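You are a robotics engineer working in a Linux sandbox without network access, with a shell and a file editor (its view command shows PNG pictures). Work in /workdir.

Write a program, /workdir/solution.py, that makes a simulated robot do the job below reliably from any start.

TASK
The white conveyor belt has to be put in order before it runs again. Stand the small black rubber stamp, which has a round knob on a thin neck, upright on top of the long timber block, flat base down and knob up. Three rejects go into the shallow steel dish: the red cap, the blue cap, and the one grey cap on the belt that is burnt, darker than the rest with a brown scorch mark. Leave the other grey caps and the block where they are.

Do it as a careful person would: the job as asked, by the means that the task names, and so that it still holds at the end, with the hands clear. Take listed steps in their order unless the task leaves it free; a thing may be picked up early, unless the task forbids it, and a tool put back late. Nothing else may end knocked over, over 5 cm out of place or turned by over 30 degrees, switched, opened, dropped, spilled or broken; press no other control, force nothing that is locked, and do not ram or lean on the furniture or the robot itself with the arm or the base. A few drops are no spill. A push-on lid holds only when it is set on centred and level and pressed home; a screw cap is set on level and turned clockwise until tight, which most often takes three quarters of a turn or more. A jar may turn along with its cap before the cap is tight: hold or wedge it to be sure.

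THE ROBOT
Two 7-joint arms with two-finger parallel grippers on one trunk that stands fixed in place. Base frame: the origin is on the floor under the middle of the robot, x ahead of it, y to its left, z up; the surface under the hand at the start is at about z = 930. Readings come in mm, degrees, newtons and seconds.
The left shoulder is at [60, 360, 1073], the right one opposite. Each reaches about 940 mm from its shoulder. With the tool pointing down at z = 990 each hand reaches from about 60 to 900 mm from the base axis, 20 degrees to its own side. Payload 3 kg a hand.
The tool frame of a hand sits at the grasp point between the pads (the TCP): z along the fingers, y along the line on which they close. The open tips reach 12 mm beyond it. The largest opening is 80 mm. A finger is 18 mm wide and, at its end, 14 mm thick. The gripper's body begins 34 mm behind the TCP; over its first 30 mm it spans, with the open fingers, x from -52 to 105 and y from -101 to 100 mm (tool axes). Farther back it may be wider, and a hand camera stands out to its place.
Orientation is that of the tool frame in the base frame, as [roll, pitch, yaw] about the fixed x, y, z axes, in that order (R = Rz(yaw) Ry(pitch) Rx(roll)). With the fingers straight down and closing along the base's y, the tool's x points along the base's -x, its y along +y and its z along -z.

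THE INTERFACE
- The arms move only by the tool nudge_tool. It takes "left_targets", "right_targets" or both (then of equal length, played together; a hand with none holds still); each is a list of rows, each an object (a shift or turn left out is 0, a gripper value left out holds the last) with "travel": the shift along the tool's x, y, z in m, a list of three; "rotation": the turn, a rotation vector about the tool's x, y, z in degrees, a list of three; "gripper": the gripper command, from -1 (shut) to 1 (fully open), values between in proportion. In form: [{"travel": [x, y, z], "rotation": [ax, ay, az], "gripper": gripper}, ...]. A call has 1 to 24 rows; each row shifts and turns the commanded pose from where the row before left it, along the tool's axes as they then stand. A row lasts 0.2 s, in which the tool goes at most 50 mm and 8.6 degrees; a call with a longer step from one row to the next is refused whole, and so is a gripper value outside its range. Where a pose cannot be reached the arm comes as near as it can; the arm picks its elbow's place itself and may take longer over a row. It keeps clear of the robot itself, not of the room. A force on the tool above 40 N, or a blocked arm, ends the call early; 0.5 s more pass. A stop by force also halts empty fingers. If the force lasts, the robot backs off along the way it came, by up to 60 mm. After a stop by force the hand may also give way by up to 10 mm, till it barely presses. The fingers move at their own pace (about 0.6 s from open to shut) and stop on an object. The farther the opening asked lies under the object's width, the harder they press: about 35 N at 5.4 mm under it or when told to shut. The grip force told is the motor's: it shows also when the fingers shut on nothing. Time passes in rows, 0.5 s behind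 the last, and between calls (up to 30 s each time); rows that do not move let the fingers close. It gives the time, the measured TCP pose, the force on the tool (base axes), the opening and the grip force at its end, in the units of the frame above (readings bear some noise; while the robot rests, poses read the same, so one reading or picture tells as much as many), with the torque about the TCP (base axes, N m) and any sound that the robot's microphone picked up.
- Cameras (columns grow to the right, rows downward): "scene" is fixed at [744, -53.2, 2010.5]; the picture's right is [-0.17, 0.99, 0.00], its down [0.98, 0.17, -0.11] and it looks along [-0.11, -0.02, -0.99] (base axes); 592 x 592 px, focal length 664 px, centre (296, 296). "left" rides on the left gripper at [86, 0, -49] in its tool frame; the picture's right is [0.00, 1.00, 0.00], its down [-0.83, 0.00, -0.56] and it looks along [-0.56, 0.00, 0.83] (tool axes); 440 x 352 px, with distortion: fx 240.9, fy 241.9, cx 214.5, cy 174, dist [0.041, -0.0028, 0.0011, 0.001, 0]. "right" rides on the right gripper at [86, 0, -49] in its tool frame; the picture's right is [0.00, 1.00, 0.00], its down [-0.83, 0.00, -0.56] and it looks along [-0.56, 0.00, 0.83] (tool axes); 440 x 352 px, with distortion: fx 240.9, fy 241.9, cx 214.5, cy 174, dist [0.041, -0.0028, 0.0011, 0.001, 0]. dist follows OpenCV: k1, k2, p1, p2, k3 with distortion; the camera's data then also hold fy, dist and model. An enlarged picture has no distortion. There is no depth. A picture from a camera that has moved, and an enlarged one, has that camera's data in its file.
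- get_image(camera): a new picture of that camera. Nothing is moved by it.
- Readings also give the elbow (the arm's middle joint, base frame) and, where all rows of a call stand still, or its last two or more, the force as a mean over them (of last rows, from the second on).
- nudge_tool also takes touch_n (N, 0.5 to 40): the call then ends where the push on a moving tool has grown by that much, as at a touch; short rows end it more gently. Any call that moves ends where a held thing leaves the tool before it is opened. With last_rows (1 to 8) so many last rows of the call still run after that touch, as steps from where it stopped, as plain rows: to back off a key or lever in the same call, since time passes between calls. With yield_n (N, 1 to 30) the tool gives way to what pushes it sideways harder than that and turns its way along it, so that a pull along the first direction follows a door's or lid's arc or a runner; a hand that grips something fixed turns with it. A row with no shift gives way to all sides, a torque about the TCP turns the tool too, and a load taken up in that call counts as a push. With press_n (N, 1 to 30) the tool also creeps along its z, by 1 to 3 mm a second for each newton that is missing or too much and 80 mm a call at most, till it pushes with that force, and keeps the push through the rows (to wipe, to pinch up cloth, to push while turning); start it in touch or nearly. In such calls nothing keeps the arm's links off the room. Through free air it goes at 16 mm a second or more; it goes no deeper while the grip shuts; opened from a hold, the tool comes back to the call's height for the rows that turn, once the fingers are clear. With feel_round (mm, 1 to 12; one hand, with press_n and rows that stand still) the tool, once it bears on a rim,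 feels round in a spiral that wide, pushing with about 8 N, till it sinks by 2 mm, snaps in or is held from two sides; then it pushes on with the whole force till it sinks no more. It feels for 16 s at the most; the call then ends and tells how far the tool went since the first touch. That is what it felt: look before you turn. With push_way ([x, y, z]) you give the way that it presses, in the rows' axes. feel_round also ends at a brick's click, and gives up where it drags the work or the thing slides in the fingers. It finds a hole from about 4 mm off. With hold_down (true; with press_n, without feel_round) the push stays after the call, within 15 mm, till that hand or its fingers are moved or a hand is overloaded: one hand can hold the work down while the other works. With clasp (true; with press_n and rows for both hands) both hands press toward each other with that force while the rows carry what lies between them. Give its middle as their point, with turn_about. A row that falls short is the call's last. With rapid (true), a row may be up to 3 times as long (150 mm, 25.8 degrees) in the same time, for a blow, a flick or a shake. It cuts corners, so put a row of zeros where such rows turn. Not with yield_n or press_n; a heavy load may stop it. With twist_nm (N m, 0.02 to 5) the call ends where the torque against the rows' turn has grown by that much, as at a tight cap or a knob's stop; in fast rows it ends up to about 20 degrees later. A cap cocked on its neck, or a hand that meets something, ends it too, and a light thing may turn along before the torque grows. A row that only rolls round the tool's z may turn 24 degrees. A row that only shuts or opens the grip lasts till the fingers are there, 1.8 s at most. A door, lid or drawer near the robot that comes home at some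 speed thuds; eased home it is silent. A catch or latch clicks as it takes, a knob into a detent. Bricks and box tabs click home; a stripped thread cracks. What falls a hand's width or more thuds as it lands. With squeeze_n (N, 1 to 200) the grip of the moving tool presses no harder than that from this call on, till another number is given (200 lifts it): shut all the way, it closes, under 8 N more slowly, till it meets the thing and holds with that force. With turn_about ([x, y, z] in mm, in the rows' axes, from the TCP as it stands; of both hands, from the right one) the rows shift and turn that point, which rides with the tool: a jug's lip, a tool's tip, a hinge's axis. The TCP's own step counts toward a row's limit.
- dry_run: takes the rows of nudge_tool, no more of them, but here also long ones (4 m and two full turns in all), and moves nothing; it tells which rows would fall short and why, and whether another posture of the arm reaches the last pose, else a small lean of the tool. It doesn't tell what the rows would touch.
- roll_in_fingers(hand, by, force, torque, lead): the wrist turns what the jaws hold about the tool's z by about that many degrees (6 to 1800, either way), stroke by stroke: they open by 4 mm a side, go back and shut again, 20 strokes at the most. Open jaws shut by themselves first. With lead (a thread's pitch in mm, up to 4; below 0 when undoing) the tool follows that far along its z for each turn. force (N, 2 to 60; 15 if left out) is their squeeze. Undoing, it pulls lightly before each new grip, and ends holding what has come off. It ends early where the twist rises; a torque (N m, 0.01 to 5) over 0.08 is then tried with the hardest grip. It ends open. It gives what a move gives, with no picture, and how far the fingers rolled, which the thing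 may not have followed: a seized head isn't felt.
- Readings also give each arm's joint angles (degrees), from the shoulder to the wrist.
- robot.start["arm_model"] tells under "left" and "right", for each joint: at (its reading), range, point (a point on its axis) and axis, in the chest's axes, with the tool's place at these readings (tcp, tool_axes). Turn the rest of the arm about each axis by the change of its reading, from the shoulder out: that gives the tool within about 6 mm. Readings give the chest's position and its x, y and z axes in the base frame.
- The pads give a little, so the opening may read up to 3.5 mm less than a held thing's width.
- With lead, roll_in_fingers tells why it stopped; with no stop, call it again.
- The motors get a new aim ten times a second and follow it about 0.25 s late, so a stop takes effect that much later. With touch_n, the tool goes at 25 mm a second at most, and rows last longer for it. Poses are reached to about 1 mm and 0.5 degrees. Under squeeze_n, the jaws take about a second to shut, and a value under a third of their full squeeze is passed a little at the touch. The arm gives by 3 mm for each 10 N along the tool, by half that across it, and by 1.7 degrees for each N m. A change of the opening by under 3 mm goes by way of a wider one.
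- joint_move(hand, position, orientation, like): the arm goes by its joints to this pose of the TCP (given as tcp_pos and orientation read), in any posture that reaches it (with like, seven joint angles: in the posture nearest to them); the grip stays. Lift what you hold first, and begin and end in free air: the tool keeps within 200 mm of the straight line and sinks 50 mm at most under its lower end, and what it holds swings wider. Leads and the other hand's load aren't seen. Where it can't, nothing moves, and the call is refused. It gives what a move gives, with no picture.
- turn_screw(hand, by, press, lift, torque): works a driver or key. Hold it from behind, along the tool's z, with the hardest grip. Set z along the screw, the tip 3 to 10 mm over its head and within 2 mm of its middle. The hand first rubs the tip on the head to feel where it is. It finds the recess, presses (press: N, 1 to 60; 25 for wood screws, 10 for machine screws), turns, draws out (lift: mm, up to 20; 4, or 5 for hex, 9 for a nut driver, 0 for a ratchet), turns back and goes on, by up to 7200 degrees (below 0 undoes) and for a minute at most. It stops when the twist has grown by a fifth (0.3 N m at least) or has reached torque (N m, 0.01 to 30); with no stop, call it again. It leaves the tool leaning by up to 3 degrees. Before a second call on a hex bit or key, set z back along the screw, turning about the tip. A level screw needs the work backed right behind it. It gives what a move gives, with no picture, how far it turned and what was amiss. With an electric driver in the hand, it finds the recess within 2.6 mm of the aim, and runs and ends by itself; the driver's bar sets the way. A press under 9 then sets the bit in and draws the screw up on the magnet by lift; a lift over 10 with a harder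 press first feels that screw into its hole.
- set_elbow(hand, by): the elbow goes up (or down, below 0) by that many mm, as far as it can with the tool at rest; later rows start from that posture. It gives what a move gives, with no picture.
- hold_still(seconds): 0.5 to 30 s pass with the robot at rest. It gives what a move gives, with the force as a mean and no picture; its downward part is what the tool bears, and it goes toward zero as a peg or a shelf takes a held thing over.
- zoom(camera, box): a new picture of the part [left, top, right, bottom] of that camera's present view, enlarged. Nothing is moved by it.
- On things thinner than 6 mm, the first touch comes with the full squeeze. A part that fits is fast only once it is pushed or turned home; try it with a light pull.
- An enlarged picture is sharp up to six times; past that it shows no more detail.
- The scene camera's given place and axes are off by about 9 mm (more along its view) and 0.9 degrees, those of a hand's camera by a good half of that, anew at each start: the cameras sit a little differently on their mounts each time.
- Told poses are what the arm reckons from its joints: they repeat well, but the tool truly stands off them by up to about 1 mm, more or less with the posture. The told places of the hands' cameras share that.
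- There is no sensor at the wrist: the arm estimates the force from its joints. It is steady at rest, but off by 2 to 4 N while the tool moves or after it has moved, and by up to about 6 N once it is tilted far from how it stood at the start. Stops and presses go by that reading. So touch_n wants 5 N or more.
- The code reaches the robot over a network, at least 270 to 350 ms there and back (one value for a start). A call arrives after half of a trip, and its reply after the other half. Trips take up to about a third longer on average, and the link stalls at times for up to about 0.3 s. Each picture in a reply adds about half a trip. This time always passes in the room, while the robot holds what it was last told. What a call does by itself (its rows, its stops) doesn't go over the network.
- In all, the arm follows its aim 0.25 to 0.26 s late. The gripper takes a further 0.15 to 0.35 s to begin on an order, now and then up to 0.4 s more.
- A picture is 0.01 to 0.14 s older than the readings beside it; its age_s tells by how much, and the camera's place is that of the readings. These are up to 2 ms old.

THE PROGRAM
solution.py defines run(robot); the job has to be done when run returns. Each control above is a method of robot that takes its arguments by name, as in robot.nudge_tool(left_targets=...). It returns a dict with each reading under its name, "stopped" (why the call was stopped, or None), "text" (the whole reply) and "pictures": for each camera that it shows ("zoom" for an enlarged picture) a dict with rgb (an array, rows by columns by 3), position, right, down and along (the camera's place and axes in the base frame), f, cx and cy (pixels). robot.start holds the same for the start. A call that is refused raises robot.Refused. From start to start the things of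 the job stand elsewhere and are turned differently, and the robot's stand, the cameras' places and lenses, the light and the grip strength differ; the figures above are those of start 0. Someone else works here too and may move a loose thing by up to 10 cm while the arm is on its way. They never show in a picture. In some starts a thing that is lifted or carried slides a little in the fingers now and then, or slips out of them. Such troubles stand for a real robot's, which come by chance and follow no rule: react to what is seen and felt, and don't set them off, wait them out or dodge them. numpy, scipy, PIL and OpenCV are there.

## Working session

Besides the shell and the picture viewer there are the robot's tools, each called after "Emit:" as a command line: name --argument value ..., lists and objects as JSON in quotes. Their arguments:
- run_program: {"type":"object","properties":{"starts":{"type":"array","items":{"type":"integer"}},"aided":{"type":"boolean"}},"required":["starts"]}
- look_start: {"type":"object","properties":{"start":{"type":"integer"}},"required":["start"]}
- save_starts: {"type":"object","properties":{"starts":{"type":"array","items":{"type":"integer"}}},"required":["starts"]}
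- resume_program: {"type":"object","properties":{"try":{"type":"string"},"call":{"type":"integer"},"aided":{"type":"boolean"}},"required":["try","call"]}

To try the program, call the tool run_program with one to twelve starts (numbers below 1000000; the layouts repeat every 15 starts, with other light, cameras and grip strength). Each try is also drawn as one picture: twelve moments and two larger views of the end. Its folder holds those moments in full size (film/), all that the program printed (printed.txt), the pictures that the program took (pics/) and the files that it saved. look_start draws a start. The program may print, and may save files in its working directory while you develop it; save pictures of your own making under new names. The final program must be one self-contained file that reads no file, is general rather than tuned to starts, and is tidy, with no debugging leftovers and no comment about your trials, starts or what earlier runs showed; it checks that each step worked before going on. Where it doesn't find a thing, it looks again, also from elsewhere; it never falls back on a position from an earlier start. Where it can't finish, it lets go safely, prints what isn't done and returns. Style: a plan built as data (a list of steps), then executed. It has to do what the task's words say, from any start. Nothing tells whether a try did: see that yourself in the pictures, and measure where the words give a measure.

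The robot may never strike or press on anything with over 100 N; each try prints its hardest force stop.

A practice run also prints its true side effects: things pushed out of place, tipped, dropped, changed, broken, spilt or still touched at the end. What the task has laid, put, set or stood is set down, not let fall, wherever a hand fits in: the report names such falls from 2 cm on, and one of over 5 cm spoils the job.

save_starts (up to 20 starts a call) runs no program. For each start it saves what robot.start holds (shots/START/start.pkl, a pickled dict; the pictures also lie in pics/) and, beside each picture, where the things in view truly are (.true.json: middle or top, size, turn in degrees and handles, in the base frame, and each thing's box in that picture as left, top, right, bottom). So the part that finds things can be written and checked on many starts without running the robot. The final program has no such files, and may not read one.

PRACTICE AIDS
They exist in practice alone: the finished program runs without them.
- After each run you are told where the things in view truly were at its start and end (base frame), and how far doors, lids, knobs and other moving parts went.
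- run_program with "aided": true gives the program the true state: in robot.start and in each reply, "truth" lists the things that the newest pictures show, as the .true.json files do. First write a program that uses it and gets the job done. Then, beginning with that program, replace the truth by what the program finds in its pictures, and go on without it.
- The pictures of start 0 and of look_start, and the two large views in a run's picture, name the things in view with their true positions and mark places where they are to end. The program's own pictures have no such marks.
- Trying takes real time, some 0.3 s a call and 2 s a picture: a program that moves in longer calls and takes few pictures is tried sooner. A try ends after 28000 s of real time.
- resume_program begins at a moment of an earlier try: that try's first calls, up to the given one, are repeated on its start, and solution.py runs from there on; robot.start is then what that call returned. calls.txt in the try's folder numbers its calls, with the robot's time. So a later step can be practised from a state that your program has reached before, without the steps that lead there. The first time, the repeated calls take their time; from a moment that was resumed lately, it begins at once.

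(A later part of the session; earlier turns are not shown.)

View /tmp/a.png

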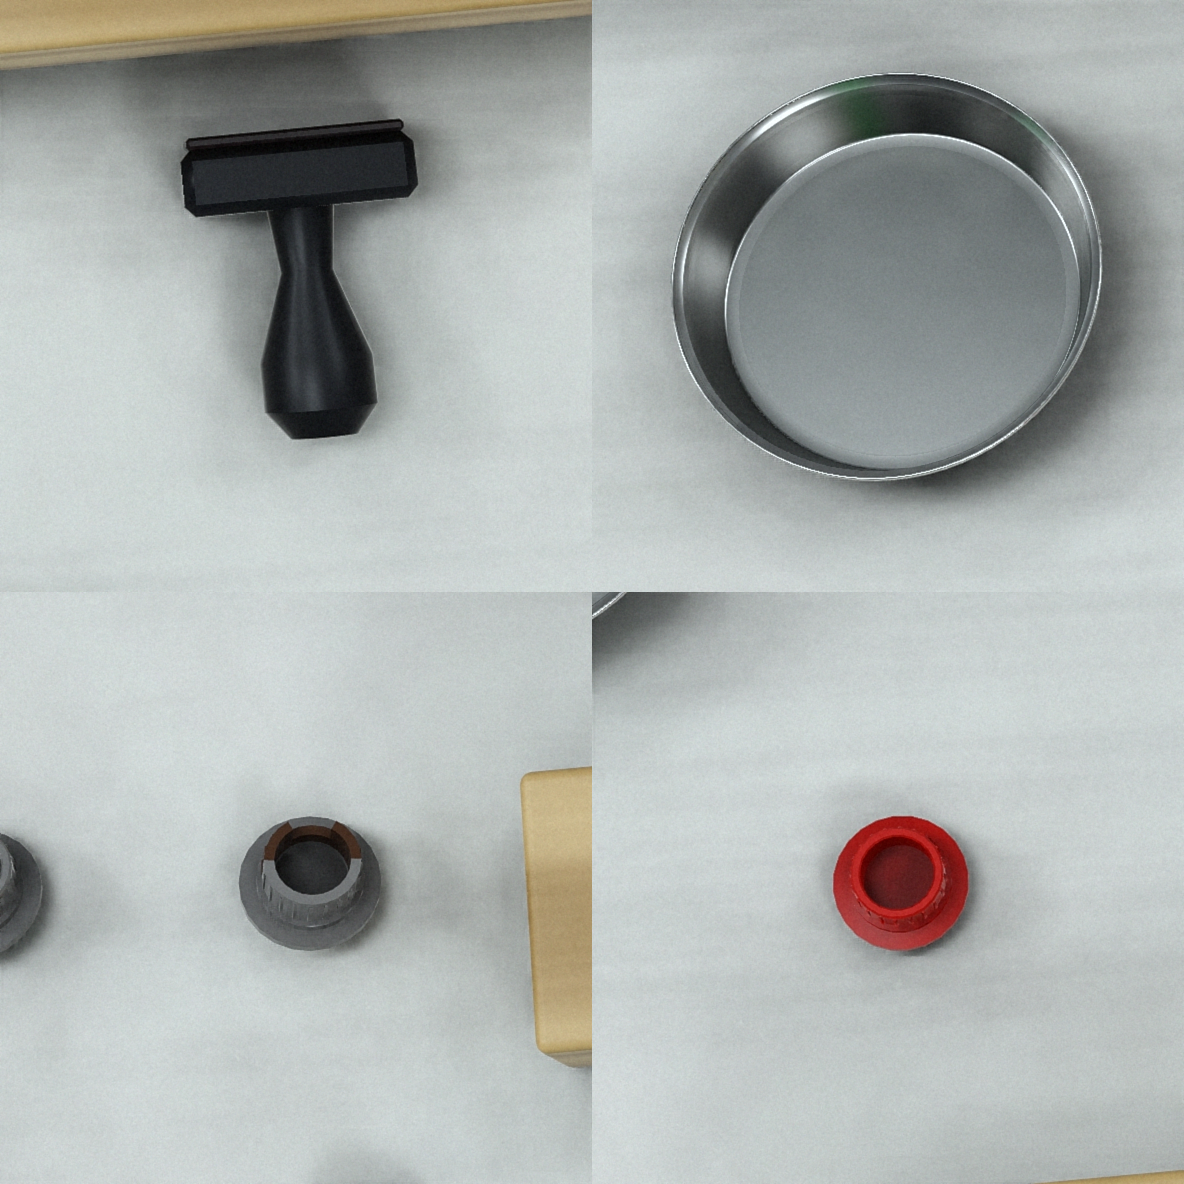

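View /workdir/runs/004_start13/film.png

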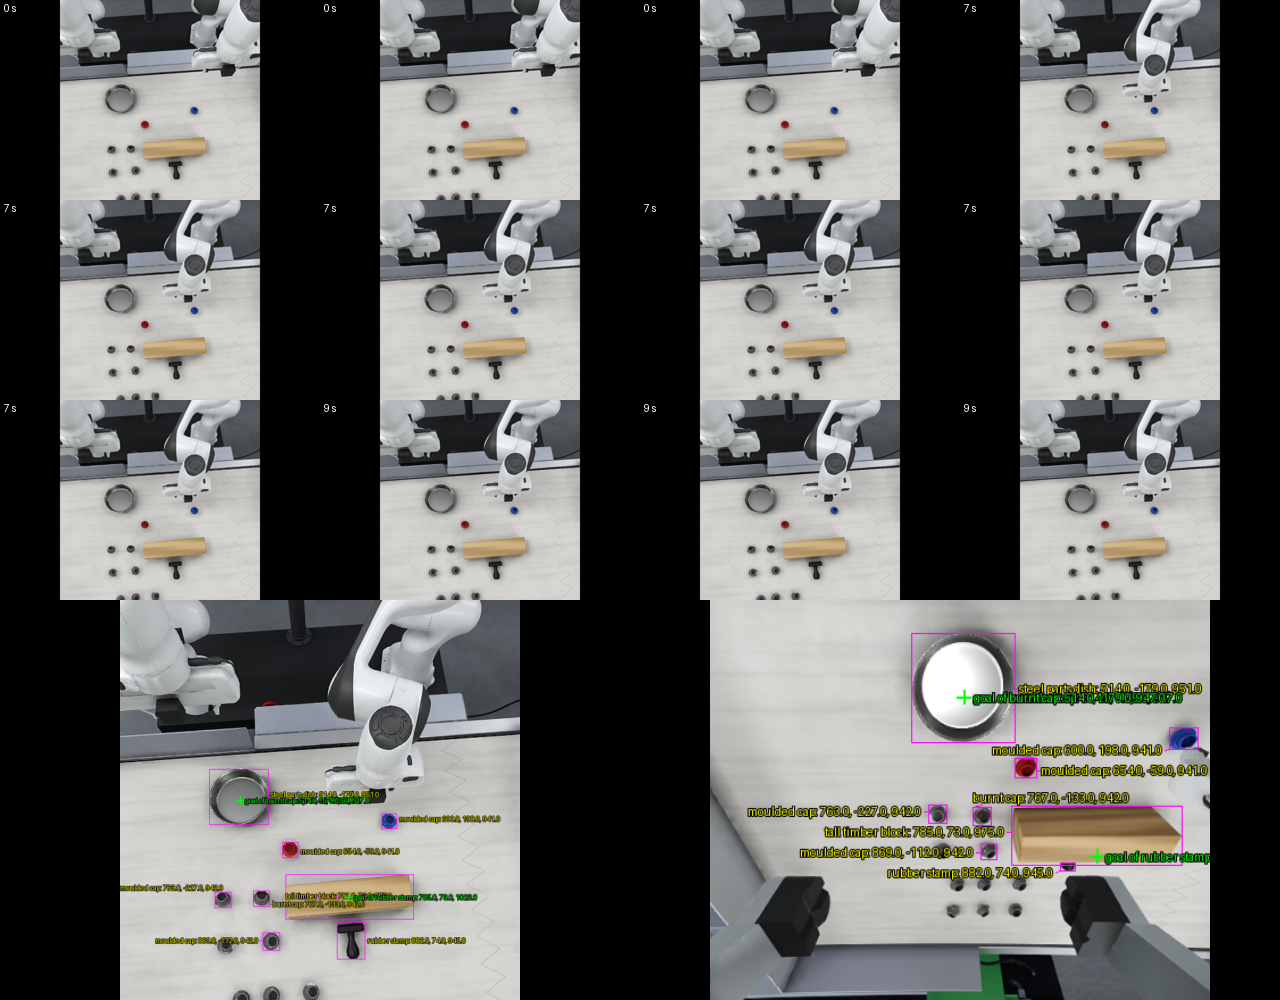

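```bash
cd /workdir && cat > dev/util.py <<'EOF'
import numpy as np, cv2, pickle, time, os, sys
from scipy.spatial.transform import Rotation as Rot
def pose(r,h):
    return np.array(r[h+'_tcp_pos']), Rot.from_euler('xyz',r[h+'_orientation'],degrees=True).as_matrix()
def rpy(R): return Rot.from_matrix(R).as_euler('xyz',degrees=True).tolist()
def proj(c,p):
    d=np.array(p,float)-c['position']; z=d@c['along']
    return np.stack([c['cx']+c['f']*(d@c['right'])/z, c['cy']+c.get('fy',c['f'])*(d@c['down'])/z],-1)
def save(n,c,r=None):
    cv2.imwrite(n+'.png',c['rgb'][:,:,::-1]); pickle.dump((c,{k:v for k,v in (r or {}).items() if k!='pictures'}),open(n+'.pkl','wb'))
def frame(z,x):
    z=np.array(z,float); z/=np.linalg.norm(z); x=np.array(x,float); x-=z*(x@z); x/=np.linalg.norm(x)
    return np.column_stack([x,np.cross(z,x),z])
EOF
cat > solution.py <<'EOF'
import sys; sys.path.insert(0,'/workdir/dev')
from util import *
def run(robot):
    def jm(h,p,R):
        try: return robot.joint_move(hand=h,position=list(map(float,p)),orientation=rpy(R))
        except robot.Refused as e: print('refused',h,p,e)
    def shot(n,cam,box):
        r=robot.zoom(camera=cam,box=box); rr=robot.hold_still(seconds=0.5); save(n,r['pictures']['zoom'],rr)
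    # left camera looks along -y, level
    def campose(cpos,along,up):
        along=np.array(along,float); along/=np.linalg.norm(along); up=np.array(up,float); down=-(up-along*(up@along)); down/=np.linalg.norm(down)
        right=np.cross(down,along)
        Rc=np.column_stack([right,down,along]); Tc=np.array([[0,1,0],[-.8272,0,-.562],[-.562,0,.8272]]).T
        R=Rc@Tc.T
        return np.array(cpos)-R@[86,0,-49],R
    p,R=campose([520,230,1200],[0,-1,0],[0,0,-1]); jm('left',p,R)
    for k,yaw in enumerate((0,90,180,-60)):
        Rr=Rot.from_euler('z',yaw,degrees=True).as_matrix()@frame([0,0,-1],[-1,0,0])
        jm('right',[520,-170,1110],Rr)
        shot(f'h{k}','left',[110,50,330,270])
    jm('right',[450,-400,1300],frame([0,0,-1],[-1,0,0]))
    p,R=campose([560,-20,1040],[207,-113,-98],[0,0,-1]); jm('left',p,R)
    shot('c0','left',[180,140,250,210])
    shot('c1','left',[40,0,392,352])
EOF
```

```text
(no output)
```

Emit:
run_program --starts '[0]'

```text
start 0: the program ran to its end; ended at 35 s after 19 calls; force stops 0; side effects: none; picture: runs/005_start0/film.png
truly, at the start (base frame, mm): rubber stamp middle [769.0, 129.0, 945.0], turned -171.0 degrees; tall timber block middle [785.0, 34.0, 975.0], turned -171.0 degrees; moulded cap middle [697.0, -118.0, 941.0], turned 37.0 degrees; steel parts dish middle [472.0, -367.0, 951.0], turned 146.0 degrees; moulded cap middle [548.0, 214.0, 941.0], turned -95.0 degrees; burnt cap middle [717.0, -283.0, 942.0], turned 150.0 degrees; moulded cap middle [713.0, -377.0, 942.0], turned 170.0 degrees
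truly, at the end (base frame, mm): rubber stamp middle [769.0, 129.0, 945.0], turned -171.0 degrees; tall timber block middle [785.0, 34.0, 975.0], turned -171.0 degrees; moulded cap middle [697.0, -118.0, 941.0], turned 37.0 degrees; steel parts dish middle [472.0, -367.0, 951.0], turned 146.0 degrees; moulded cap middle [548.0, 214.0, 941.0], turned -95.0 degrees; burnt cap middle [717.0, -283.0, 942.0], turned 150.0 degrees; moulded cap middle [819.0, -262.0, 942.0], turned 85.0 degrees; moulded cap middle [933.0, -176.0, 942.0], turned 110.0 degrees; moulded cap middle [713.0, -377.0, 942.0], turned 170.0 degrees; moulded cap middle [820.0, -369.0, 942.0], turned 125.0 degrees; moulded cap middle [935.0, -266.0, 942.0], turned 95.0 degrees; moulded cap middle [937.0, -334.0, 942.0], turned 105.0 degrees; moulded cap middle [1045.0, -174.0, 942.0], turned 160.0 degrees
truly, parts that move: conveyor emergency stop slides from 0 (shut) to 8 (open) mm: 0 at the start, 0 to 0 on the way, 0 at the end
```

```bash
cd /workdir/runs/005_start0; cat printed.txt; cat > /workdir/dev/mont.py <<'EOF'
import sys,cv2,numpy as np
out,n,size=sys.argv[1],int(sys.argv[2]),int(sys.argv[3]); a=[]
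for f in sys.argv[4:]:
    im=cv2.imread(f); s=size/max(im.shape[:2]); im=cv2.resize(im,None,fx=s,fy=s,interpolation=cv2.INTER_AREA if s<1 else cv2.INTER_CUBIC)
    c=np.zeros((size,size,3),np.uint8); c[:im.shape[0],:im.shape[1]]=im[:size,:size]; cv2.putText(c,f[-26:],(2,12),0,0.4,(0,0,255),1); a.append(c)
while len(a)%n: a.append(a[0]*0)
cv2.imwrite(out,np.vstack([np.hstack(a[i:i+n]) for i in range(0,len(a),n)]))
EOF
python3 /workdir/dev/mont.py /tmp/a.png 3 440 h0.png h1.png h2.png h3.png c0.png c1.png
```

```text
(no output)
```

View /tmp/a.png

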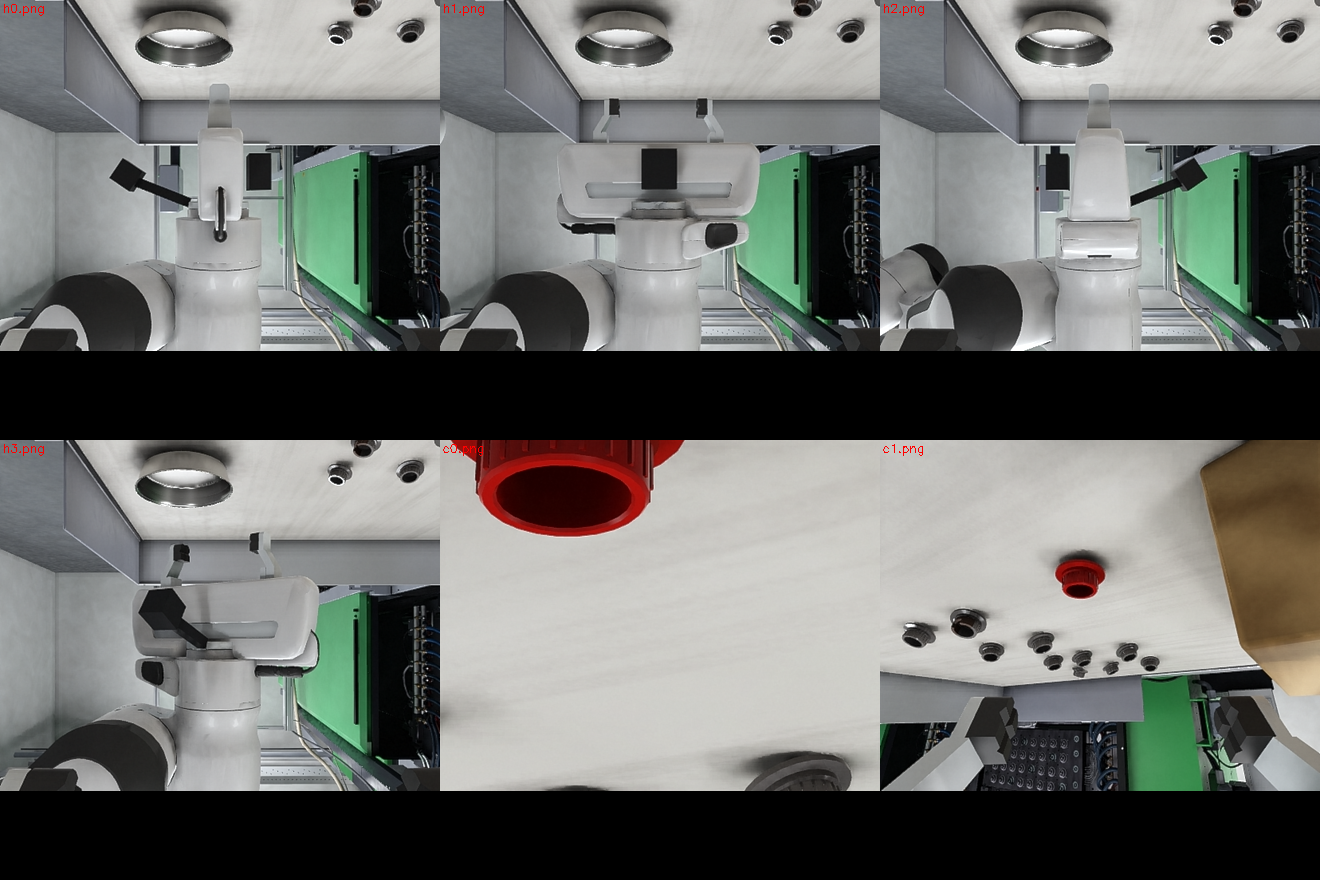

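```bash
cd /workdir/runs/005_start0; cat > /tmp/m.py <<'EOF'
import sys; sys.path.insert(0,'/workdir/dev')
from util import *
out=[]
for n,ax in (('h0',0),('h1',1)):
    c,r=pickle.load(open(n+'.pkl','rb')); p,R=pose(r,'right')
    s=2.0; U=np.arange(-150,150,1/s); V=np.arange(-260,30,1/s)
    uu,vv=np.meshgrid(U,V); P=np.zeros(uu.shape+(3,)); P[...,ax]=uu; P[...,2]=vv
    q=proj(c,P@R.T+p).astype(np.float32)
    im=cv2.remap(c['rgb'][:,:,::-1],q[...,0],q[...,1],cv2.INTER_CUBIC).copy()
    for u in range(-140,150,20): cv2.line(im,(int((u+150)*s),0),(int((u+150)*s),600),(0,160,255),1); cv2.putText(im,str(u),(int((u+150)*s)-12,575),0,0.35,(0,0,255),1)
    for v in range(-240,30,20): cv2.line(im,(0,int((v+260)*s)),(600,int((v+260)*s)),(0,160,255),1); cv2.putText(im,str(v),(0,int((v+260)*s)),0,0.35,(0,0,255),1)
    out.append(im)
cv2.imwrite('/tmp/a.png',np.hstack(out))
EOF
python3 /tmp/m.py
```

```text
(no output)
```

View /tmp/a.png

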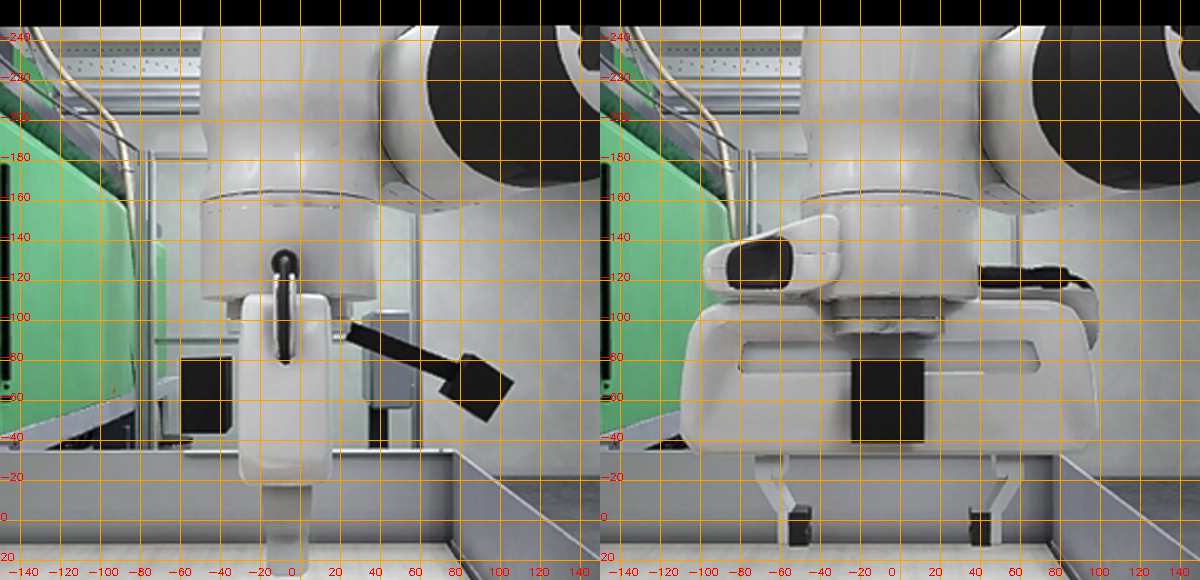

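```bash
cd /workdir; cat > /tmp/m.py <<'EOF'
import sys; sys.path.insert(0,'/workdir/dev')
from util import *
out=[]
for i in (2,17,7,12):
    s=pickle.load(open(f'shots/{i}/start.pkl','rb')); c=s['pictures']['scene']; print(i,c['position'])
    X=np.arange(1350,200,-2.5); Y=np.arange(750,-950,-2.5)
    yy,xx=np.meshgrid(Y,X); P=np.dstack([xx,yy,xx*0+930])
    q=proj(c,P).astype(np.float32)
    im=cv2.remap(c['rgb'][:,:,::-1],q[...,0],q[...,1],cv2.INTER_LINEAR).copy()
    for x in range(300,1350,100): r=int((1350-x)/2.5); cv2.line(im,(0,r),(680,r),(0,160,255),1); cv2.putText(im,str(x),(0,r),0,0.35,(0,0,255),1)
    for y in range(-800,750,200): r=int((750-y)/2.5); cv2.line(im,(r,0),(r,460),(0,160,255),1); cv2.putText(im,str(y),(r,10),0,0.35,(0,0,255),1)
    out.append(im)
cv2.imwrite('/tmp/a.png',np.vstack([np.hstack(out[:2]),np.hstack(out[2:])]))
EOF
python3 /tmp/m.py
```

```text
2 [ 986.6  -95.1 1996.4]
17 [ 887.6   60.2 2009.3]
7 [ 542.5   14.8 2055. ]
12 [ 469.6    9.2 2029.1]
```

View /tmp/a.png

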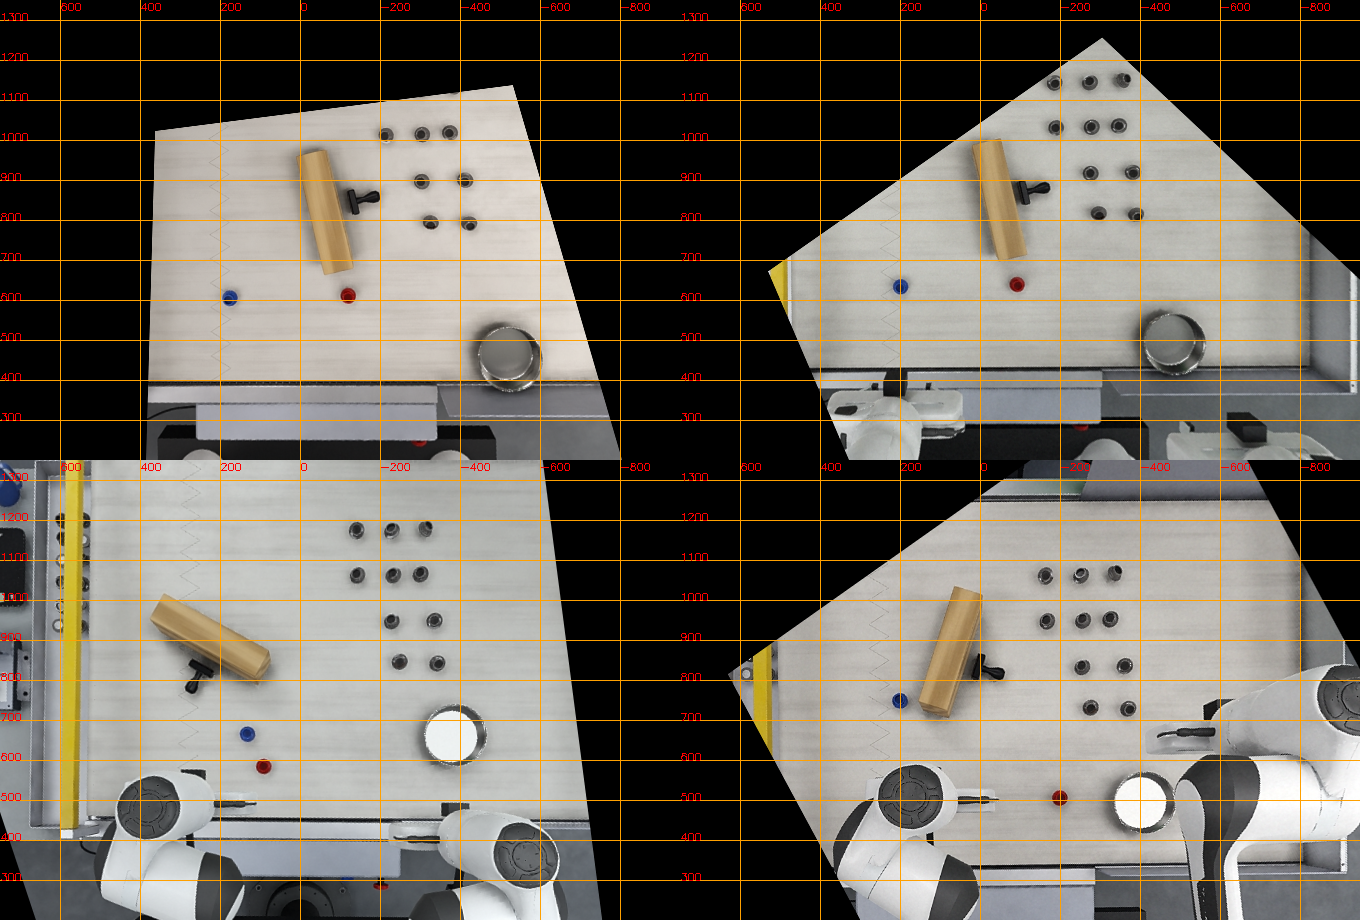

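```bash
cd /workdir && cat > dev/p1_geometry.py <<'EOF'
"""Tidy the conveyor: stand the stamp on the block and put the three reject caps into the dish.

Lengths are in mm and poses are 4x4 matrices in the base frame, unless a name says otherwise.
"""
from dataclasses import dataclass
from itertools import product

import cv2
import numpy as np
from scipy.optimize import least_squares
from scipy.spatial.transform import Rotation

HANDS = ("left", "right")
X, Y, Z = np.eye(3)

BELT_Z = 930.0
GUARD_HEIGHT = 135.0
BLOCK_SIZE = np.array([280.0, 70.0, 90.0])
CAP_RADIUS, CAP_HEIGHT = 20.0, 23.0
DISH_RADIUS, DISH_FLOOR_RADIUS, DISH_HEIGHT = 74.0, 62.0, 42.0
STAMP_BASE = np.array([62.0, 30.0, 20.0])
STAMP_PROFILE = ((20.0, 8.5), (36.0, 7.0), (58.0, 15.0), (70.5, 14.7), (78.0, 9.0))
KNOB_HEIGHT, KNOB_RADIUS = 63.0, 15.0
FULL_OPENING = 80.0


# ---------------------------------------------------------------- geometry

def unit(v):
    v = np.asarray(v, float)
    return v / np.linalg.norm(v, axis=-1, keepdims=True)


def shift(v):
    v = np.asarray(v, float)
    pose = np.tile(np.eye(4), v.shape[:-1] + (1, 1))
    pose[..., :3, 3] = v
    return pose


def turn(axis, degrees):
    vector = np.radians(np.asarray(degrees, float))[..., None] * unit(axis)
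    pose = np.tile(np.eye(4), vector.shape[:-1] + (1, 1))
    matrices = Rotation.from_rotvec(vector.reshape(-1, 3)).as_matrix()
    pose[..., :3, :3] = matrices.reshape(vector.shape[:-1] + (3, 3))
    return pose


def apply(pose, points):
    """Points (n, 3) carried by one pose or by a stack of poses."""
    return points @ np.swapaxes(pose[..., :3, :3], -1, -2) + pose[..., None, :3, 3]


def rotation_vector(matrix):
    return Rotation.from_matrix(matrix[..., :3, :3]).as_rotvec(degrees=True)


def bearing(v):
    return np.degrees(np.arctan2(v[..., 1], v[..., 0]))


def gap(a, b):
    """Distance and angle between two poses."""
    return np.linalg.norm(a[:3, 3] - b[:3, 3]), np.linalg.norm(rotation_vector(a[:3, :3].T @ b[:3, :3]))


def between(a, b, step_mm, step_degrees):
    """Poses on the straight way from a (left out) to b."""
    distance, angle = gap(a, b)
    count = max(1, int(np.ceil(max(distance / step_mm, angle / step_degrees))))
    share = np.arange(1, count + 1)[:, None] / count
    poses = shift(a[:3, 3] + share * (b[:3, 3] - a[:3, 3]))
    spin = rotation_vector(a[:3, :3].T @ b[:3, :3])
    poses[:, :3, :3] = a[:3, :3] @ Rotation.from_rotvec(share * spin, degrees=True).as_matrix()
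    return poses


def grid(*values):
    """All combinations of the values, one array for each."""
    return [a.ravel() for a in np.meshgrid(*[np.asarray(v, float) for v in values], indexing="ij")]


def corners(low, high):
    return np.array(list(product(*zip(low, high))), float)


def box_skin(low, high, step):
    """Points spread over the faces of a box."""
    axes = [np.linspace(a, b, int(np.ceil((b - a) / step)) + 1) for a, b in zip(low, high)]
    points = np.column_stack(grid(*axes))
    return points[(np.isclose(points, low) | np.isclose(points, high)).any(axis=1)]


def ring(radius, z, count=24):
    angle = np.arange(count) * 2 * np.pi / count
    return np.column_stack([radius * np.cos(angle), radius * np.sin(angle), np.full(count, z)])


def balls(points, radius=0.0):
    points = np.asarray(points, float)
    return np.column_stack([points, np.broadcast_to(radius, len(points))])


def carry(pose, spheres):
    """Spheres (n, 4) carried by one pose or by a stack of poses."""
    centres = apply(pose, spheres[:, :3])
    return np.concatenate([centres, np.broadcast_to(spheres[:, 3:], centres.shape[:-1] + (1,))], axis=-1)


def box_distance(points, low, high):
    over = np.maximum(np.asarray(low) - points, points - np.asarray(high))
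    return np.linalg.norm(np.maximum(over, 0), axis=-1) + np.minimum(over.max(axis=-1), 0)


# ---------------------------------------------------------------- the robot's body

DOWN = turn(X, 180)
HAND_BOXES = (((-14, -98, -104), (14, 98, -40), 6.0),
              ((-50, -15, -78), (-20, 15, -45), 2.0),
              ((30, -3, -95), (70, 3, -78), 4.0),
              ((-22, -85, -142), (22, 92, -118), 8.0))
HAND_BALLS = np.vstack([balls(box_skin(low, high, 15), radius) for low, high, radius in HAND_BOXES]
                       + [balls([[94, -4, -66], [94, 4, -66]], 19.0), balls(ring(38, -116, 12), 7.0),
                          balls([[0, 0, z] for z in (-150, -180, -210, -230)], 46.0)])


def finger_boxes(opening):
    half = opening / 2
    boxes = [((-9, half, -8), (9, half + 14, 12)), ((-10, half + 7, -21), (10, half + 21, -8)),
             ((-10, half + 12, -34), (10, half + 26, -21))]
    return boxes + [((x0, -y1, z0), (x1, -y0, z1)) for (x0, y0, z0), (x1, y1, z1) in boxes]


def finger_balls(opening):
    return balls(np.vstack([box_skin(low, high, 10) for low, high in finger_boxes(opening)]))


class Arm:
    """Kinematics of one arm, from the model that the robot tells."""

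    def __init__(self, hand, start):
        model = start["arm_model"][hand]
        chest = shift(start["chest position"])
        chest[:3, :3] = np.array(start["chest axes"]).T
        self.side = 1.0 if hand == "left" else -1.0
        self.home = np.array(model["at"])
        self.low, self.high = np.array(model["range"]).T
        self.points = apply(chest, np.array(model["point"]))
        self.axes = unit(np.array(model["axis"]) @ chest[:3, :3].T)
        tool = shift(model["tcp"])
        tool[:3, :3] = Rotation.from_matrix(np.array(model["tool_axes"]).T).as_matrix()
        self.tool = chest @ tool
        self.shoulder, wrist = self.points[1], self.points[5]
        self.span = np.linalg.norm(self.points[3] - self.shoulder) + np.linalg.norm(wrist - self.points[3])
        seen_from_tool = apply(np.linalg.inv(self.tool), wrist[None])[0]
        self.wrist_aside, self.wrist_behind = np.hypot(*seen_from_tool[:2]), -seen_from_tool[2]

    def forward(self, joints):
        """Tool poses, and the joints' points and axes, for a stack of joint angles."""
        frame = np.tile(np.eye(4), (len(joints), 1, 1))
        points, axes = [], []
        for point, axis, angle in zip(self.points, self.axes, (joints - self.home).T):
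            points.append(frame[:, :3, :3] @ point + frame[:, :3, 3])
            axes.append(frame[:, :3, :3] @ axis)
            step = turn(axis, angle)
            step[:, :3, 3] = point - step[:, :3, :3] @ point
            frame = frame @ step
        return frame @ self.tool, np.stack(points, 1), np.stack(axes, 1)

    def slack(self, poses):
        """How much farther the arm could stretch than these tool poses ask."""
        to_wrist = poses[..., :3, 3] - self.wrist_behind * poses[..., :3, 2] - self.shoulder
        along = (to_wrist * poses[..., :3, 2]).sum(-1)
        aside = np.sqrt(np.maximum((to_wrist ** 2).sum(-1) - along ** 2, 0))
        return self.span - np.hypot(along, aside - self.wrist_aside)

    def seed(self, poses):
        """An elbow-up posture that faces each pose, with the last joint turned its way."""
        away = poses[:, :3, 3] - self.shoulder
        joints = np.tile([0.0, 25, 0, 85, 0, 65, 0], (len(poses), 1))
        joints[:, 0] = bearing(away) * np.sign(self.axes[0, 2])
        tools, _, axes = self.forward(joints)
        wanted = poses[:, :3, 0] + np.cross(np.cross(poses[:, :3, 2], tools[:, :3, 2]), poses[:, :3, 0])
        spin = np.degrees(np.arctan2((np.cross(tools[:, :3, 0], wanted) * axes[:, 6]).sum(1),
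                                     (tools[:, :3, 0] * wanted).sum(1)))
        middle = (self.low[6] + self.high[6]) / 2
        joints[:, 6] = (spin - middle + 180) % 360 - 180 + middle
        return joints

    def solve(self, poses, joints=None, rounds=40):
        """Joint angles for a stack of poses, and which of them are reached."""
        joints = self.seed(poses) if joints is None else np.array(np.broadcast_to(joints, (len(poses), 7)))
        lever = 200.0
        for _ in range(rounds):
            tools, points, axes = self.forward(joints)
            spin = rotation_vector(poses[:, :3, :3] @ np.swapaxes(tools[:, :3, :3], 1, 2))
            error = np.hstack([poses[:, :3, 3] - tools[:, :3, 3], lever * np.radians(spin)])
            size = np.linalg.norm(error, axis=1)
            if size.max() < 0.05:
                break
            rows = np.concatenate([np.cross(axes, tools[:, None, :3, 3] - points), lever * axes], axis=2)
            damping = (4.0 + 12.0 * size)[:, None, None] * np.eye(6)
            step = rows @ np.linalg.solve(np.swapaxes(rows, 1, 2) @ rows + damping, error[..., None])
            joints = np.clip(joints + np.clip(np.degrees(step[..., 0]), -20, 20), self.low + 2, self.high - 2)
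        return joints, size < 0.5

    def freedom(self, joints):
        """Degrees left before the first joint meets its stop."""
        return np.minimum(joints - self.low, self.high - joints).min(axis=-1)

    def link_balls(self, joints):
        """Spheres that cover the arm from the shoulder to the wrist."""
        _, points, axes = self.forward(joints)
        shoulder, upper, elbow, wrist = points[:, 1], points[:, 2], points[:, 3], points[:, 5]
        along = axes[:, 4] * np.sign(((wrist - elbow) * axes[:, 4]).sum(1, keepdims=True))
        parts = [(shoulder + (upper - shoulder) * share, 66) for share in (0.0, 0.25, 0.5, 0.75, 1.0)]
        parts += [(elbow + axes[:, 3] * aside, 66) for aside in (-45, 45)]
        parts += [(wrist - along * back, 60) for back in (260, 320, 380)]
        parts += [(wrist - along * back + axes[:, 5] * aside, 52)
                  for back in (0, 65, 130, 195) for aside in (-60, 0, 60)]
        return np.stack([balls(centres, radius) for centres, radius in parts], axis=1)
EOF
cat > dev/study.py <<'EOF'
import sys; sys.path.insert(0,'/workdir/dev')
import pickle,json,time
from p1_geometry import *
def start(i): return pickle.load(open(f'/workdir/shots/{i}/start.pkl','rb'))
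def truth(i): return json.load(open(f'/workdir/shots/{i}/pics/000_scene.true.json'))['things']
def tcp(r,h):
    T=shift(r[h+'_tcp_pos']); T[:3,:3]=Rotation.from_euler('xyz',r[h+'_orientation'],degrees=True).as_matrix(); return T
if __name__=='__main__':
    s=start(0)
    for h in HANDS:
        a=Arm(h,s); print(a.span,a.wrist_aside,a.wrist_behind)
        for i in (1,2,3):
            r=start(i); T=a.forward(np.array([r[h+'_joint angles']]))[0][0]; print(gap(T,tcp(r,h)))
        rng=np.random.default_rng(0); n=1000
        P=shift(np.c_[rng.uniform(450,950,n),a.side*rng.uniform(-50,450,n),rng.uniform(940,1200,n)])@turn(Z,rng.uniform(-60,60,n))@turn(Y,-rng.uniform(-20,80,n))@DOWN@turn(Z,rng.uniform(0,360,n))
        t=time.time(); q,ok=a.solve(P); sl=a.slack(P); print(time.time()-t, ok[sl>5].mean(), ok[(sl>1)&(sl<10)].mean(), ok[sl<-1].mean())
        bad=(~ok)&(sl>5); print(np.round(q[bad][:8]))
EOF
python3 dev/study.py
```

```text
719.3480707982503 87.9553440051714 207.00567011783028
(np.float64(0.07865004327698522), np.float64(0.05870766087106525))
(np.float64(0.5777829800259237), np.float64(0.03861012359118825))
(np.float64(0.6764831408513214), np.float64(0.1457158976101644))
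0.2242879867553711 0.8620268620268621 0.9565217391304348 0.0
[[  53.   85.  -78.   54.   52.   29.  117.]
 [   5.    6.   41.  138. -130.   28.  117.]
 [  17.   -7.  -20.  144.   -6.   41. -207.]
 [ 112.   54.  -89.  121.   36.   39.  117.]
 [ -87.  -35.   98.  162.   -3.  -31.  -52.]
 [  89.    6.  -44.  125.  -30.   50.  117.]
 [  77.   -7.  -57.  135.   30.   18. -207.]
 [  98.  -29.  -89.  167.  -22.  -31. -207.]]
719.3816417961435 87.98383577995031 206.9724006756619
(np.float64(0.2950146114182234), np.float64(0.05839337685316472))
(np.float64(0.3681134245752807), np.float64(0.05434328813152708))
(np.float64(0.6077458179316335), np.float64(0.11238836768738614))
0.22364377975463867 0.871007371007371 0.9523809523809523 0.0
[[  47.   43.  -22.   66.    1.   68.  117.]
 [  98.   16.  -41.  129.  -66.   54.  117.]
 [ 134.  -27.  -98.  162.   -1.  -31.    8.]
 [ -11.  -33.   23.  141.   22.   46.  117.]
 [  46.   36.  -43.  113.   -9.  -31.  -70.]
 [  43.   86.  -86.   59.   33.   46.  117.]
 [ -41.   93.   83.   73.  -41.   29. -207.]
 [ -14.    7.   29.  162.   16.  -31.   85.]]
```

```bash
cd /workdir && cat > dev/rake_study.py <<'EOF'
from study import *
from scipy.optimize import differential_evolution
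def things(i):
    t={th['name']:th for th in truth(i)[::-1]}
    B=t['tall timber block']; S=t['rubber stamp']
    Tb=shift([*B['centre'][:2],930])@turn(Z,B['yaw'])
    a=unit(np.array(S['handles'][0])-S['centre']); a=unit(np.cross(Z,turn(Z,S['yaw'])[:3,0]))*np.sign(a@np.cross(Z,turn(Z,S['yaw'])[:3,0]))
    Ts=np.eye(4); Ts[:3,2]=a; Ts[:3,1]=Z; Ts[:3,0]=np.cross(Z,a); Ts[:3,3]=np.array(S['centre'])-39*a
    return Tb,Ts
def stamp_dist(p):
    d=box_distance(p,(-31,-15,0),(31,15,20)); h,r=np.array(STAMP_PROFILE).T
    rad=np.hypot(p[...,0],p[...,1])-np.interp(p[...,2],h,r); ax=np.maximum(20-p[...,2],p[...,2]-78)
    return np.minimum(d,np.hypot(np.maximum(rad,0),np.maximum(ax,0))+np.minimum(np.maximum(rad,ax),0))
dish=np.vstack([ring(74,42,72),ring(68.5,21,72),ring(63,0,72),ring(45,0,36),ring(25,0,18)])
def grip(side,delta=4):
    w=unit([11,0,42]); z=np.array([-w[2],0,w[0]]); G=np.eye(4); G[:3,1]=side*w; G[:3,2]=z; G[:3,0]=np.cross(side*w,z); G[:3,3]=np.array([68.5,0,21])-delta*z
    return G
if __name__=='__main__':
  for i in (1,5,10):
    arm=Arm('left',start(i)); Tb,Ts=things(i); a=Ts[:3,2]; b=Tb[:3,0]*np.sign(Tb[0,0]*(Tb[:3,0]@(Tb[:3,3]-arm.shoulder))*Tb[0,0]) if False else Tb[:3,0]*np.sign(Tb[:3,0]@(Tb[:3,3]-arm.shoulder))
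    H=np.vstack([HAND_BALLS,finger_balls(43)])
    for side in (1,-1):
      for need in ('base+knob','knob'):
        Gi=np.linalg.inv(grip(side)); D=apply(Gi,dish); c0=apply(Gi,np.array([[0,0,21.]]))[0]
        def poses(v):
            T=turn(Z,bearing(a)+v[0])@turn(Y,-(90-v[1]))@turn(Y,180)@turn(Z,180)@turn(Z,v[2]+180)
            c=Ts[:3,3]+np.outer(v[3],a)+np.outer(v[4],b)+np.outer(v[5],Z)
            T[:,:3,3]=c-T[:,:3,:3]@c0; return T
        def parts(v):
            T=poses(v); P=apply(T,D); Hh=carry(T,H); Bi=np.linalg.inv(Tb)
            cb=box_distance(apply(Bi,P.reshape(-1,3)),(-140,-35,0),(140,35,90)).reshape(len(T),-1).min(1)
            ch=(box_distance(apply(Bi,Hh[...,:3].reshape(-1,3)),(-140,-35,0),(140,35,90)).reshape(len(T),-1)-H[:,3]).min(1)
            L=apply(np.linalg.inv(Ts),P.reshape(-1,3)).reshape(len(T),-1,3)
            cs=stamp_dist(L).min(1); cz=P[...,2].min(1)-930
            low=lambda lo,hi: np.where((L[...,2]>lo)&(L[...,2]<hi),P[...,2],1100).min(1)
            return arm.slack(T),cb,ch,cs,cz,low(4,20),low(55,72)
        def f(v):
            v=v if v.ndim==2 else v[:,None]
            sl,cb,ch,cs,cz,lb,lk=parts(v)
            pen=sum(np.maximum(m-c,0) for m,c in ((4,cb),(4,ch),(4,cs),(3,cz)))+np.maximum(lk-947,0)+(np.maximum(lb-953,0) if need!='knob' else 0)
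            return -sl+5*pen
        r=differential_evolution(f,[(-50,70),(5,70),(-90,90),(20,110),(25,100),(20,100)],vectorized=True,updating='deferred',popsize=12,maxiter=150,seed=1,polish=False)
        print(i,side,need,np.round(r.x),'slack,block,hand,stamp,belt,lowbase,lowknob',np.round([p[0] for p in parts(r.x[:,None])]), 'camera z',np.round(poses(r.x[:,None])[0,2,0],2),flush=True)
EOF
cd dev; time python3 rake_study.py
```

```text
1 1 base+knob [27. 38. 43. 47. 27. 68.] slack,block,hand,stamp,belt,lowbase,lowknob [ -5.   4.   4.   4.  16. 953. 947.] camera z -0.57
1 1 knob [49. 32. 51. 56. 32. 67.] slack,block,hand,stamp,belt,lowbase,lowknob [ -2.   4.   4.   4.  17. 958. 947.] camera z -0.53
1 -1 base+knob [17. 31. 22. 47. 43. 76.] slack,block,hand,stamp,belt,lowbase,lowknob [ 11.   4.   4.   4.  15. 951. 947.] camera z -0.79
1 -1 knob [17. 31. 22. 47. 43. 76.] slack,block,hand,stamp,belt,lowbase,lowknob [ 11.   4.   4.   4.  16. 951. 947.] camera z -0.79
5 1 base+knob [ 6. 26. 16. 47. 42. 69.] slack,block,hand,stamp,belt,lowbase,lowknob [ 24.   4.   4.   4.  13. 953. 943.] camera z -0.86
5 1 knob [ 7. 26. 18. 47. 40. 72.] slack,block,hand,stamp,belt,lowbase,lowknob [ 25.   4.   4.   4.  17. 957. 947.] camera z -0.86
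5 -1 base+knob [ 9. 25. 16. 47. 47. 78.] slack,block,hand,stamp,belt,lowbase,lowknob [ 33.   4.   4.   4.  16. 951. 947.] camera z -0.87
5 -1 knob [ 8. 25. 15. 47. 47. 78.] slack,block,hand,stamp,belt,lowbase,lowknob [ 33.   4.   4.   4.  16. 951. 947.] camera z -0.87
10 1 base+knob [ 6. 26. 16. 48. 41. 69.] slack,block,hand,stamp,belt,lowbase,lowknob [-10.   4.   4.   4.  13. 953. 943.] camera z -0.86
10 1 knob [ 7. 26. 18. 48. 39. 72.] slack,block,hand,stamp,belt,lowbase,lowknob [ -9.   4.   4.   4.  17. 957. 947.] camera z -0.85
10 -1 base+knob [ 9. 25. 15. 48. 47. 78.] slack,block,hand,stamp,belt,lowbase,lowknob [  1.   4.   4.   4.  16. 951. 947.] camera z -0.87
10 -1 knob [ 9. 25. 15. 48. 47. 78.] slack,block,hand,stamp,belt,lowbase,lowknob [  1.   4.   4.   4.  16. 951. 947.] camera z -0.87
real	0m16.589s
user	0m14.339s
sys	0m2.356s
```

```bash
cd /workdir/dev && python3 - <<'EOF'
s=open('rake_study.py').read()
s=s.replace("for side in (1,-1):\n      for need in ('base+knob','knob'):","for side,cam,piv in product((1,-1),(0,180),(-25,0,25)):\n      for need in ('base+knob',):")
s=s.replace("Gi=np.linalg.inv(grip(side))","Gi=np.linalg.inv(grip(side)@shift([0,0,4])@turn(Y,piv)@shift([0,0,-4]))")
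s=s.replace("turn(Z,v[2]+180)","turn(Z,v[2]+180+cam)").replace("print(i,side,need,","print(i,side,cam,piv,").replace("for i in (1,5,10)","for i in (1,10)").replace("'slack,block,hand,stamp,belt,lowbase,lowknob',","")
open('/tmp/rs2.py','w').write(s)
EOF
PYTHONPATH=. python3 /tmp/rs2.py
```

```text
Traceback (most recent call last):
  File "/tmp/rs2.py", line 1, in <module>
    from study import *
  File "/workdir/dev/study.py", line 3, in <module>
    from p1_geometry import *
  File "/workdir/dev/p1_geometry.py", line 8, in <module>
    import cv2
ModuleNotFoundError: No module named 'cv2'
```

```bash
cd /workdir/dev && echo $PYTHONPATH; cp /tmp/rs2.py . && python3 rs2.py
```

```text
1 1 0 -25 [34. 30. 47. 55. 34. 64.] [-10.   4.   4.   4.  14. 953. 944.] camera z -0.59
1 1 0 0 [27. 38. 43. 47. 27. 68.] [ -5.   4.   4.   4.  16. 953. 947.] camera z -0.57
1 1 0 25 [26. 35. 11. 56. 32. 71.] [  6.   4.   4.   4.  15. 953. 945.] camera z -0.8
1 1 180 -25 [36. 40. 23. 45. 62. 77.] [  3.   4.   4.   4.  15. 950. 947.] camera z 0.71
1 1 180 0 [ 40.  26. -17.  36.  58.  72.] [ 11.  10.   4.   4.  17. 953. 947.] camera z 0.86
1 1 180 25 [14. 21. 21. 47. 37. 75.] [ 13.   4.   4.   4.  16. 950. 947.] camera z 0.87
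1 -1 0 -25 [26. 38. 41. 54. 25. 69.] [ -4.   4.   4.  11.  17. 952. 947.] camera z -0.6
1 -1 0 0 [17. 31. 22. 47. 43. 76.] [ 11.   4.   4.   4.  15. 951. 947.] camera z -0.79
1 -1 0 25 [27. 36. 13. 45. 67. 76.] [  4.   4.   4.   4.  14. 953. 945.] camera z -0.79
1 -1 180 -25 [46. 38.  4. 56. 39. 75.] [  7.   4.   4.   4.  16. 952. 947.] camera z 0.78
1 -1 180 0 [42. 26.  5. 56. 38. 75.] [ 11.   4.   4.   4.  15. 953. 946.] camera z 0.89
1 -1 180 25 [44. 14. 10. 55. 39. 75.] [  2.   4.   4.   4.  16. 953. 947.] camera z 0.95
10 1 0 -25 [16. 31. 42. 48. 27. 68.] [-25.   4.   4.   4.  16. 953. 947.] camera z -0.64
10 1 0 0 [ 6. 26. 16. 48. 41. 69.] [-10.   4.   4.   4.  13. 953. 943.] camera z -0.86
10 1 0 25 [17. 35.  6. 56. 36. 71.] [ -8.   5.   4.   4.  13. 953. 943.] camera z -0.82
10 1 180 -25 [16. 39. 18. 48. 53. 77.] [ -7.   4.   4.   4.  16. 953. 946.] camera z 0.74
10 1 180 0 [ 24.  27. -15.  42.  67.  71.] [ -9.   4.   4.   4.  15. 953. 945.] camera z 0.86
10 1 180 25 [ 3. 18. 20. 52. 33. 77.] [ -7.   4.   4.   4.  17. 953. 947.] camera z 0.89
10 -1 0 -25 [13. 37. 27. 54. 25. 74.] [-32.   4.   4.   5.  17. 953. 947.] camera z -0.71
10 -1 0 0 [ 9. 25. 15. 48. 47. 78.] [  1.   4.   4.   4.  16. 951. 947.] camera z -0.87
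10 -1 0 25 [14. 37. 14. 48. 56. 78.] [ -6.   4.   4.   4.  16. 952. 947.] camera z -0.77
10 -1 180 -25 [18. 39.  2. 56. 38. 74.] [-13.   4.   4.   4.  14. 953. 944.] camera z 0.78
10 -1 180 0 [26. 28. -6. 58. 41. 75.] [-10.   4.   4.   4.  13. 953. 943.] camera z 0.88
10 -1 180 25 [13. 17. 13. 55. 36. 72.] [-20.   4.   7.   4.  14. 953. 944.] camera z 0.93
```

```bash
cd /workdir && cat > solution.py <<'EOF'
import sys; sys.path.insert(0,'/workdir/dev')
from study import *
def hand_pose(p,heading,lean): return shift(p)@turn(Z,heading)@turn(Y,-lean)@turn(Y,180)
SURVEY=(((520,170,1260),-10,-10),((700,270,1220),-90,0),((640,120,1230),-175,-10),((700,60,1200),60,-5),((780,100,1230),-20,25))
def run(robot):
    s=robot.start; arms={h:Arm(h,s) for h in HANDS}; data=[]
    def go(h,T):
        q,ok=arms[h].solve(T[None])
        try:
            r=robot.joint_move(hand=h,position=T[:3,3].tolist(),orientation=Rotation.from_matrix(T[:3,:3]).as_euler('xyz',degrees=True).tolist(),like=q[0].tolist())
            print(h,ok,np.round(q[0]),r[h+'_joint angles'],gap(T,tcp(r,h)),r['t'],r['stopped']); return r
        except robot.Refused as e: print('refused',h,ok,np.round(q[0]),e)
    def shot(cam,r):
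        g=robot.get_image(camera=cam); data.append((cam,g['pictures'][cam],{k:v for k,v in r.items() if k!='pictures'},{k:v for k,v in g.items() if k!='pictures'}))
    park=lambda h: go(h,hand_pose((330,540*arms[h].side,1320),0,0))
    for h in HANDS: r=park(h)
    shot('scene',r)
    for h in HANDS:
        k=arms[h].side
        for p,hd,ln in SURVEY:
            r=go(h,hand_pose((p[0],p[1]*k,p[2]),hd*k,ln))
            if r: shot(h,r)
        park(h)
    pickle.dump((s,data),open('survey.pkl','wb'))
EOF
```

```text
(no output)
```

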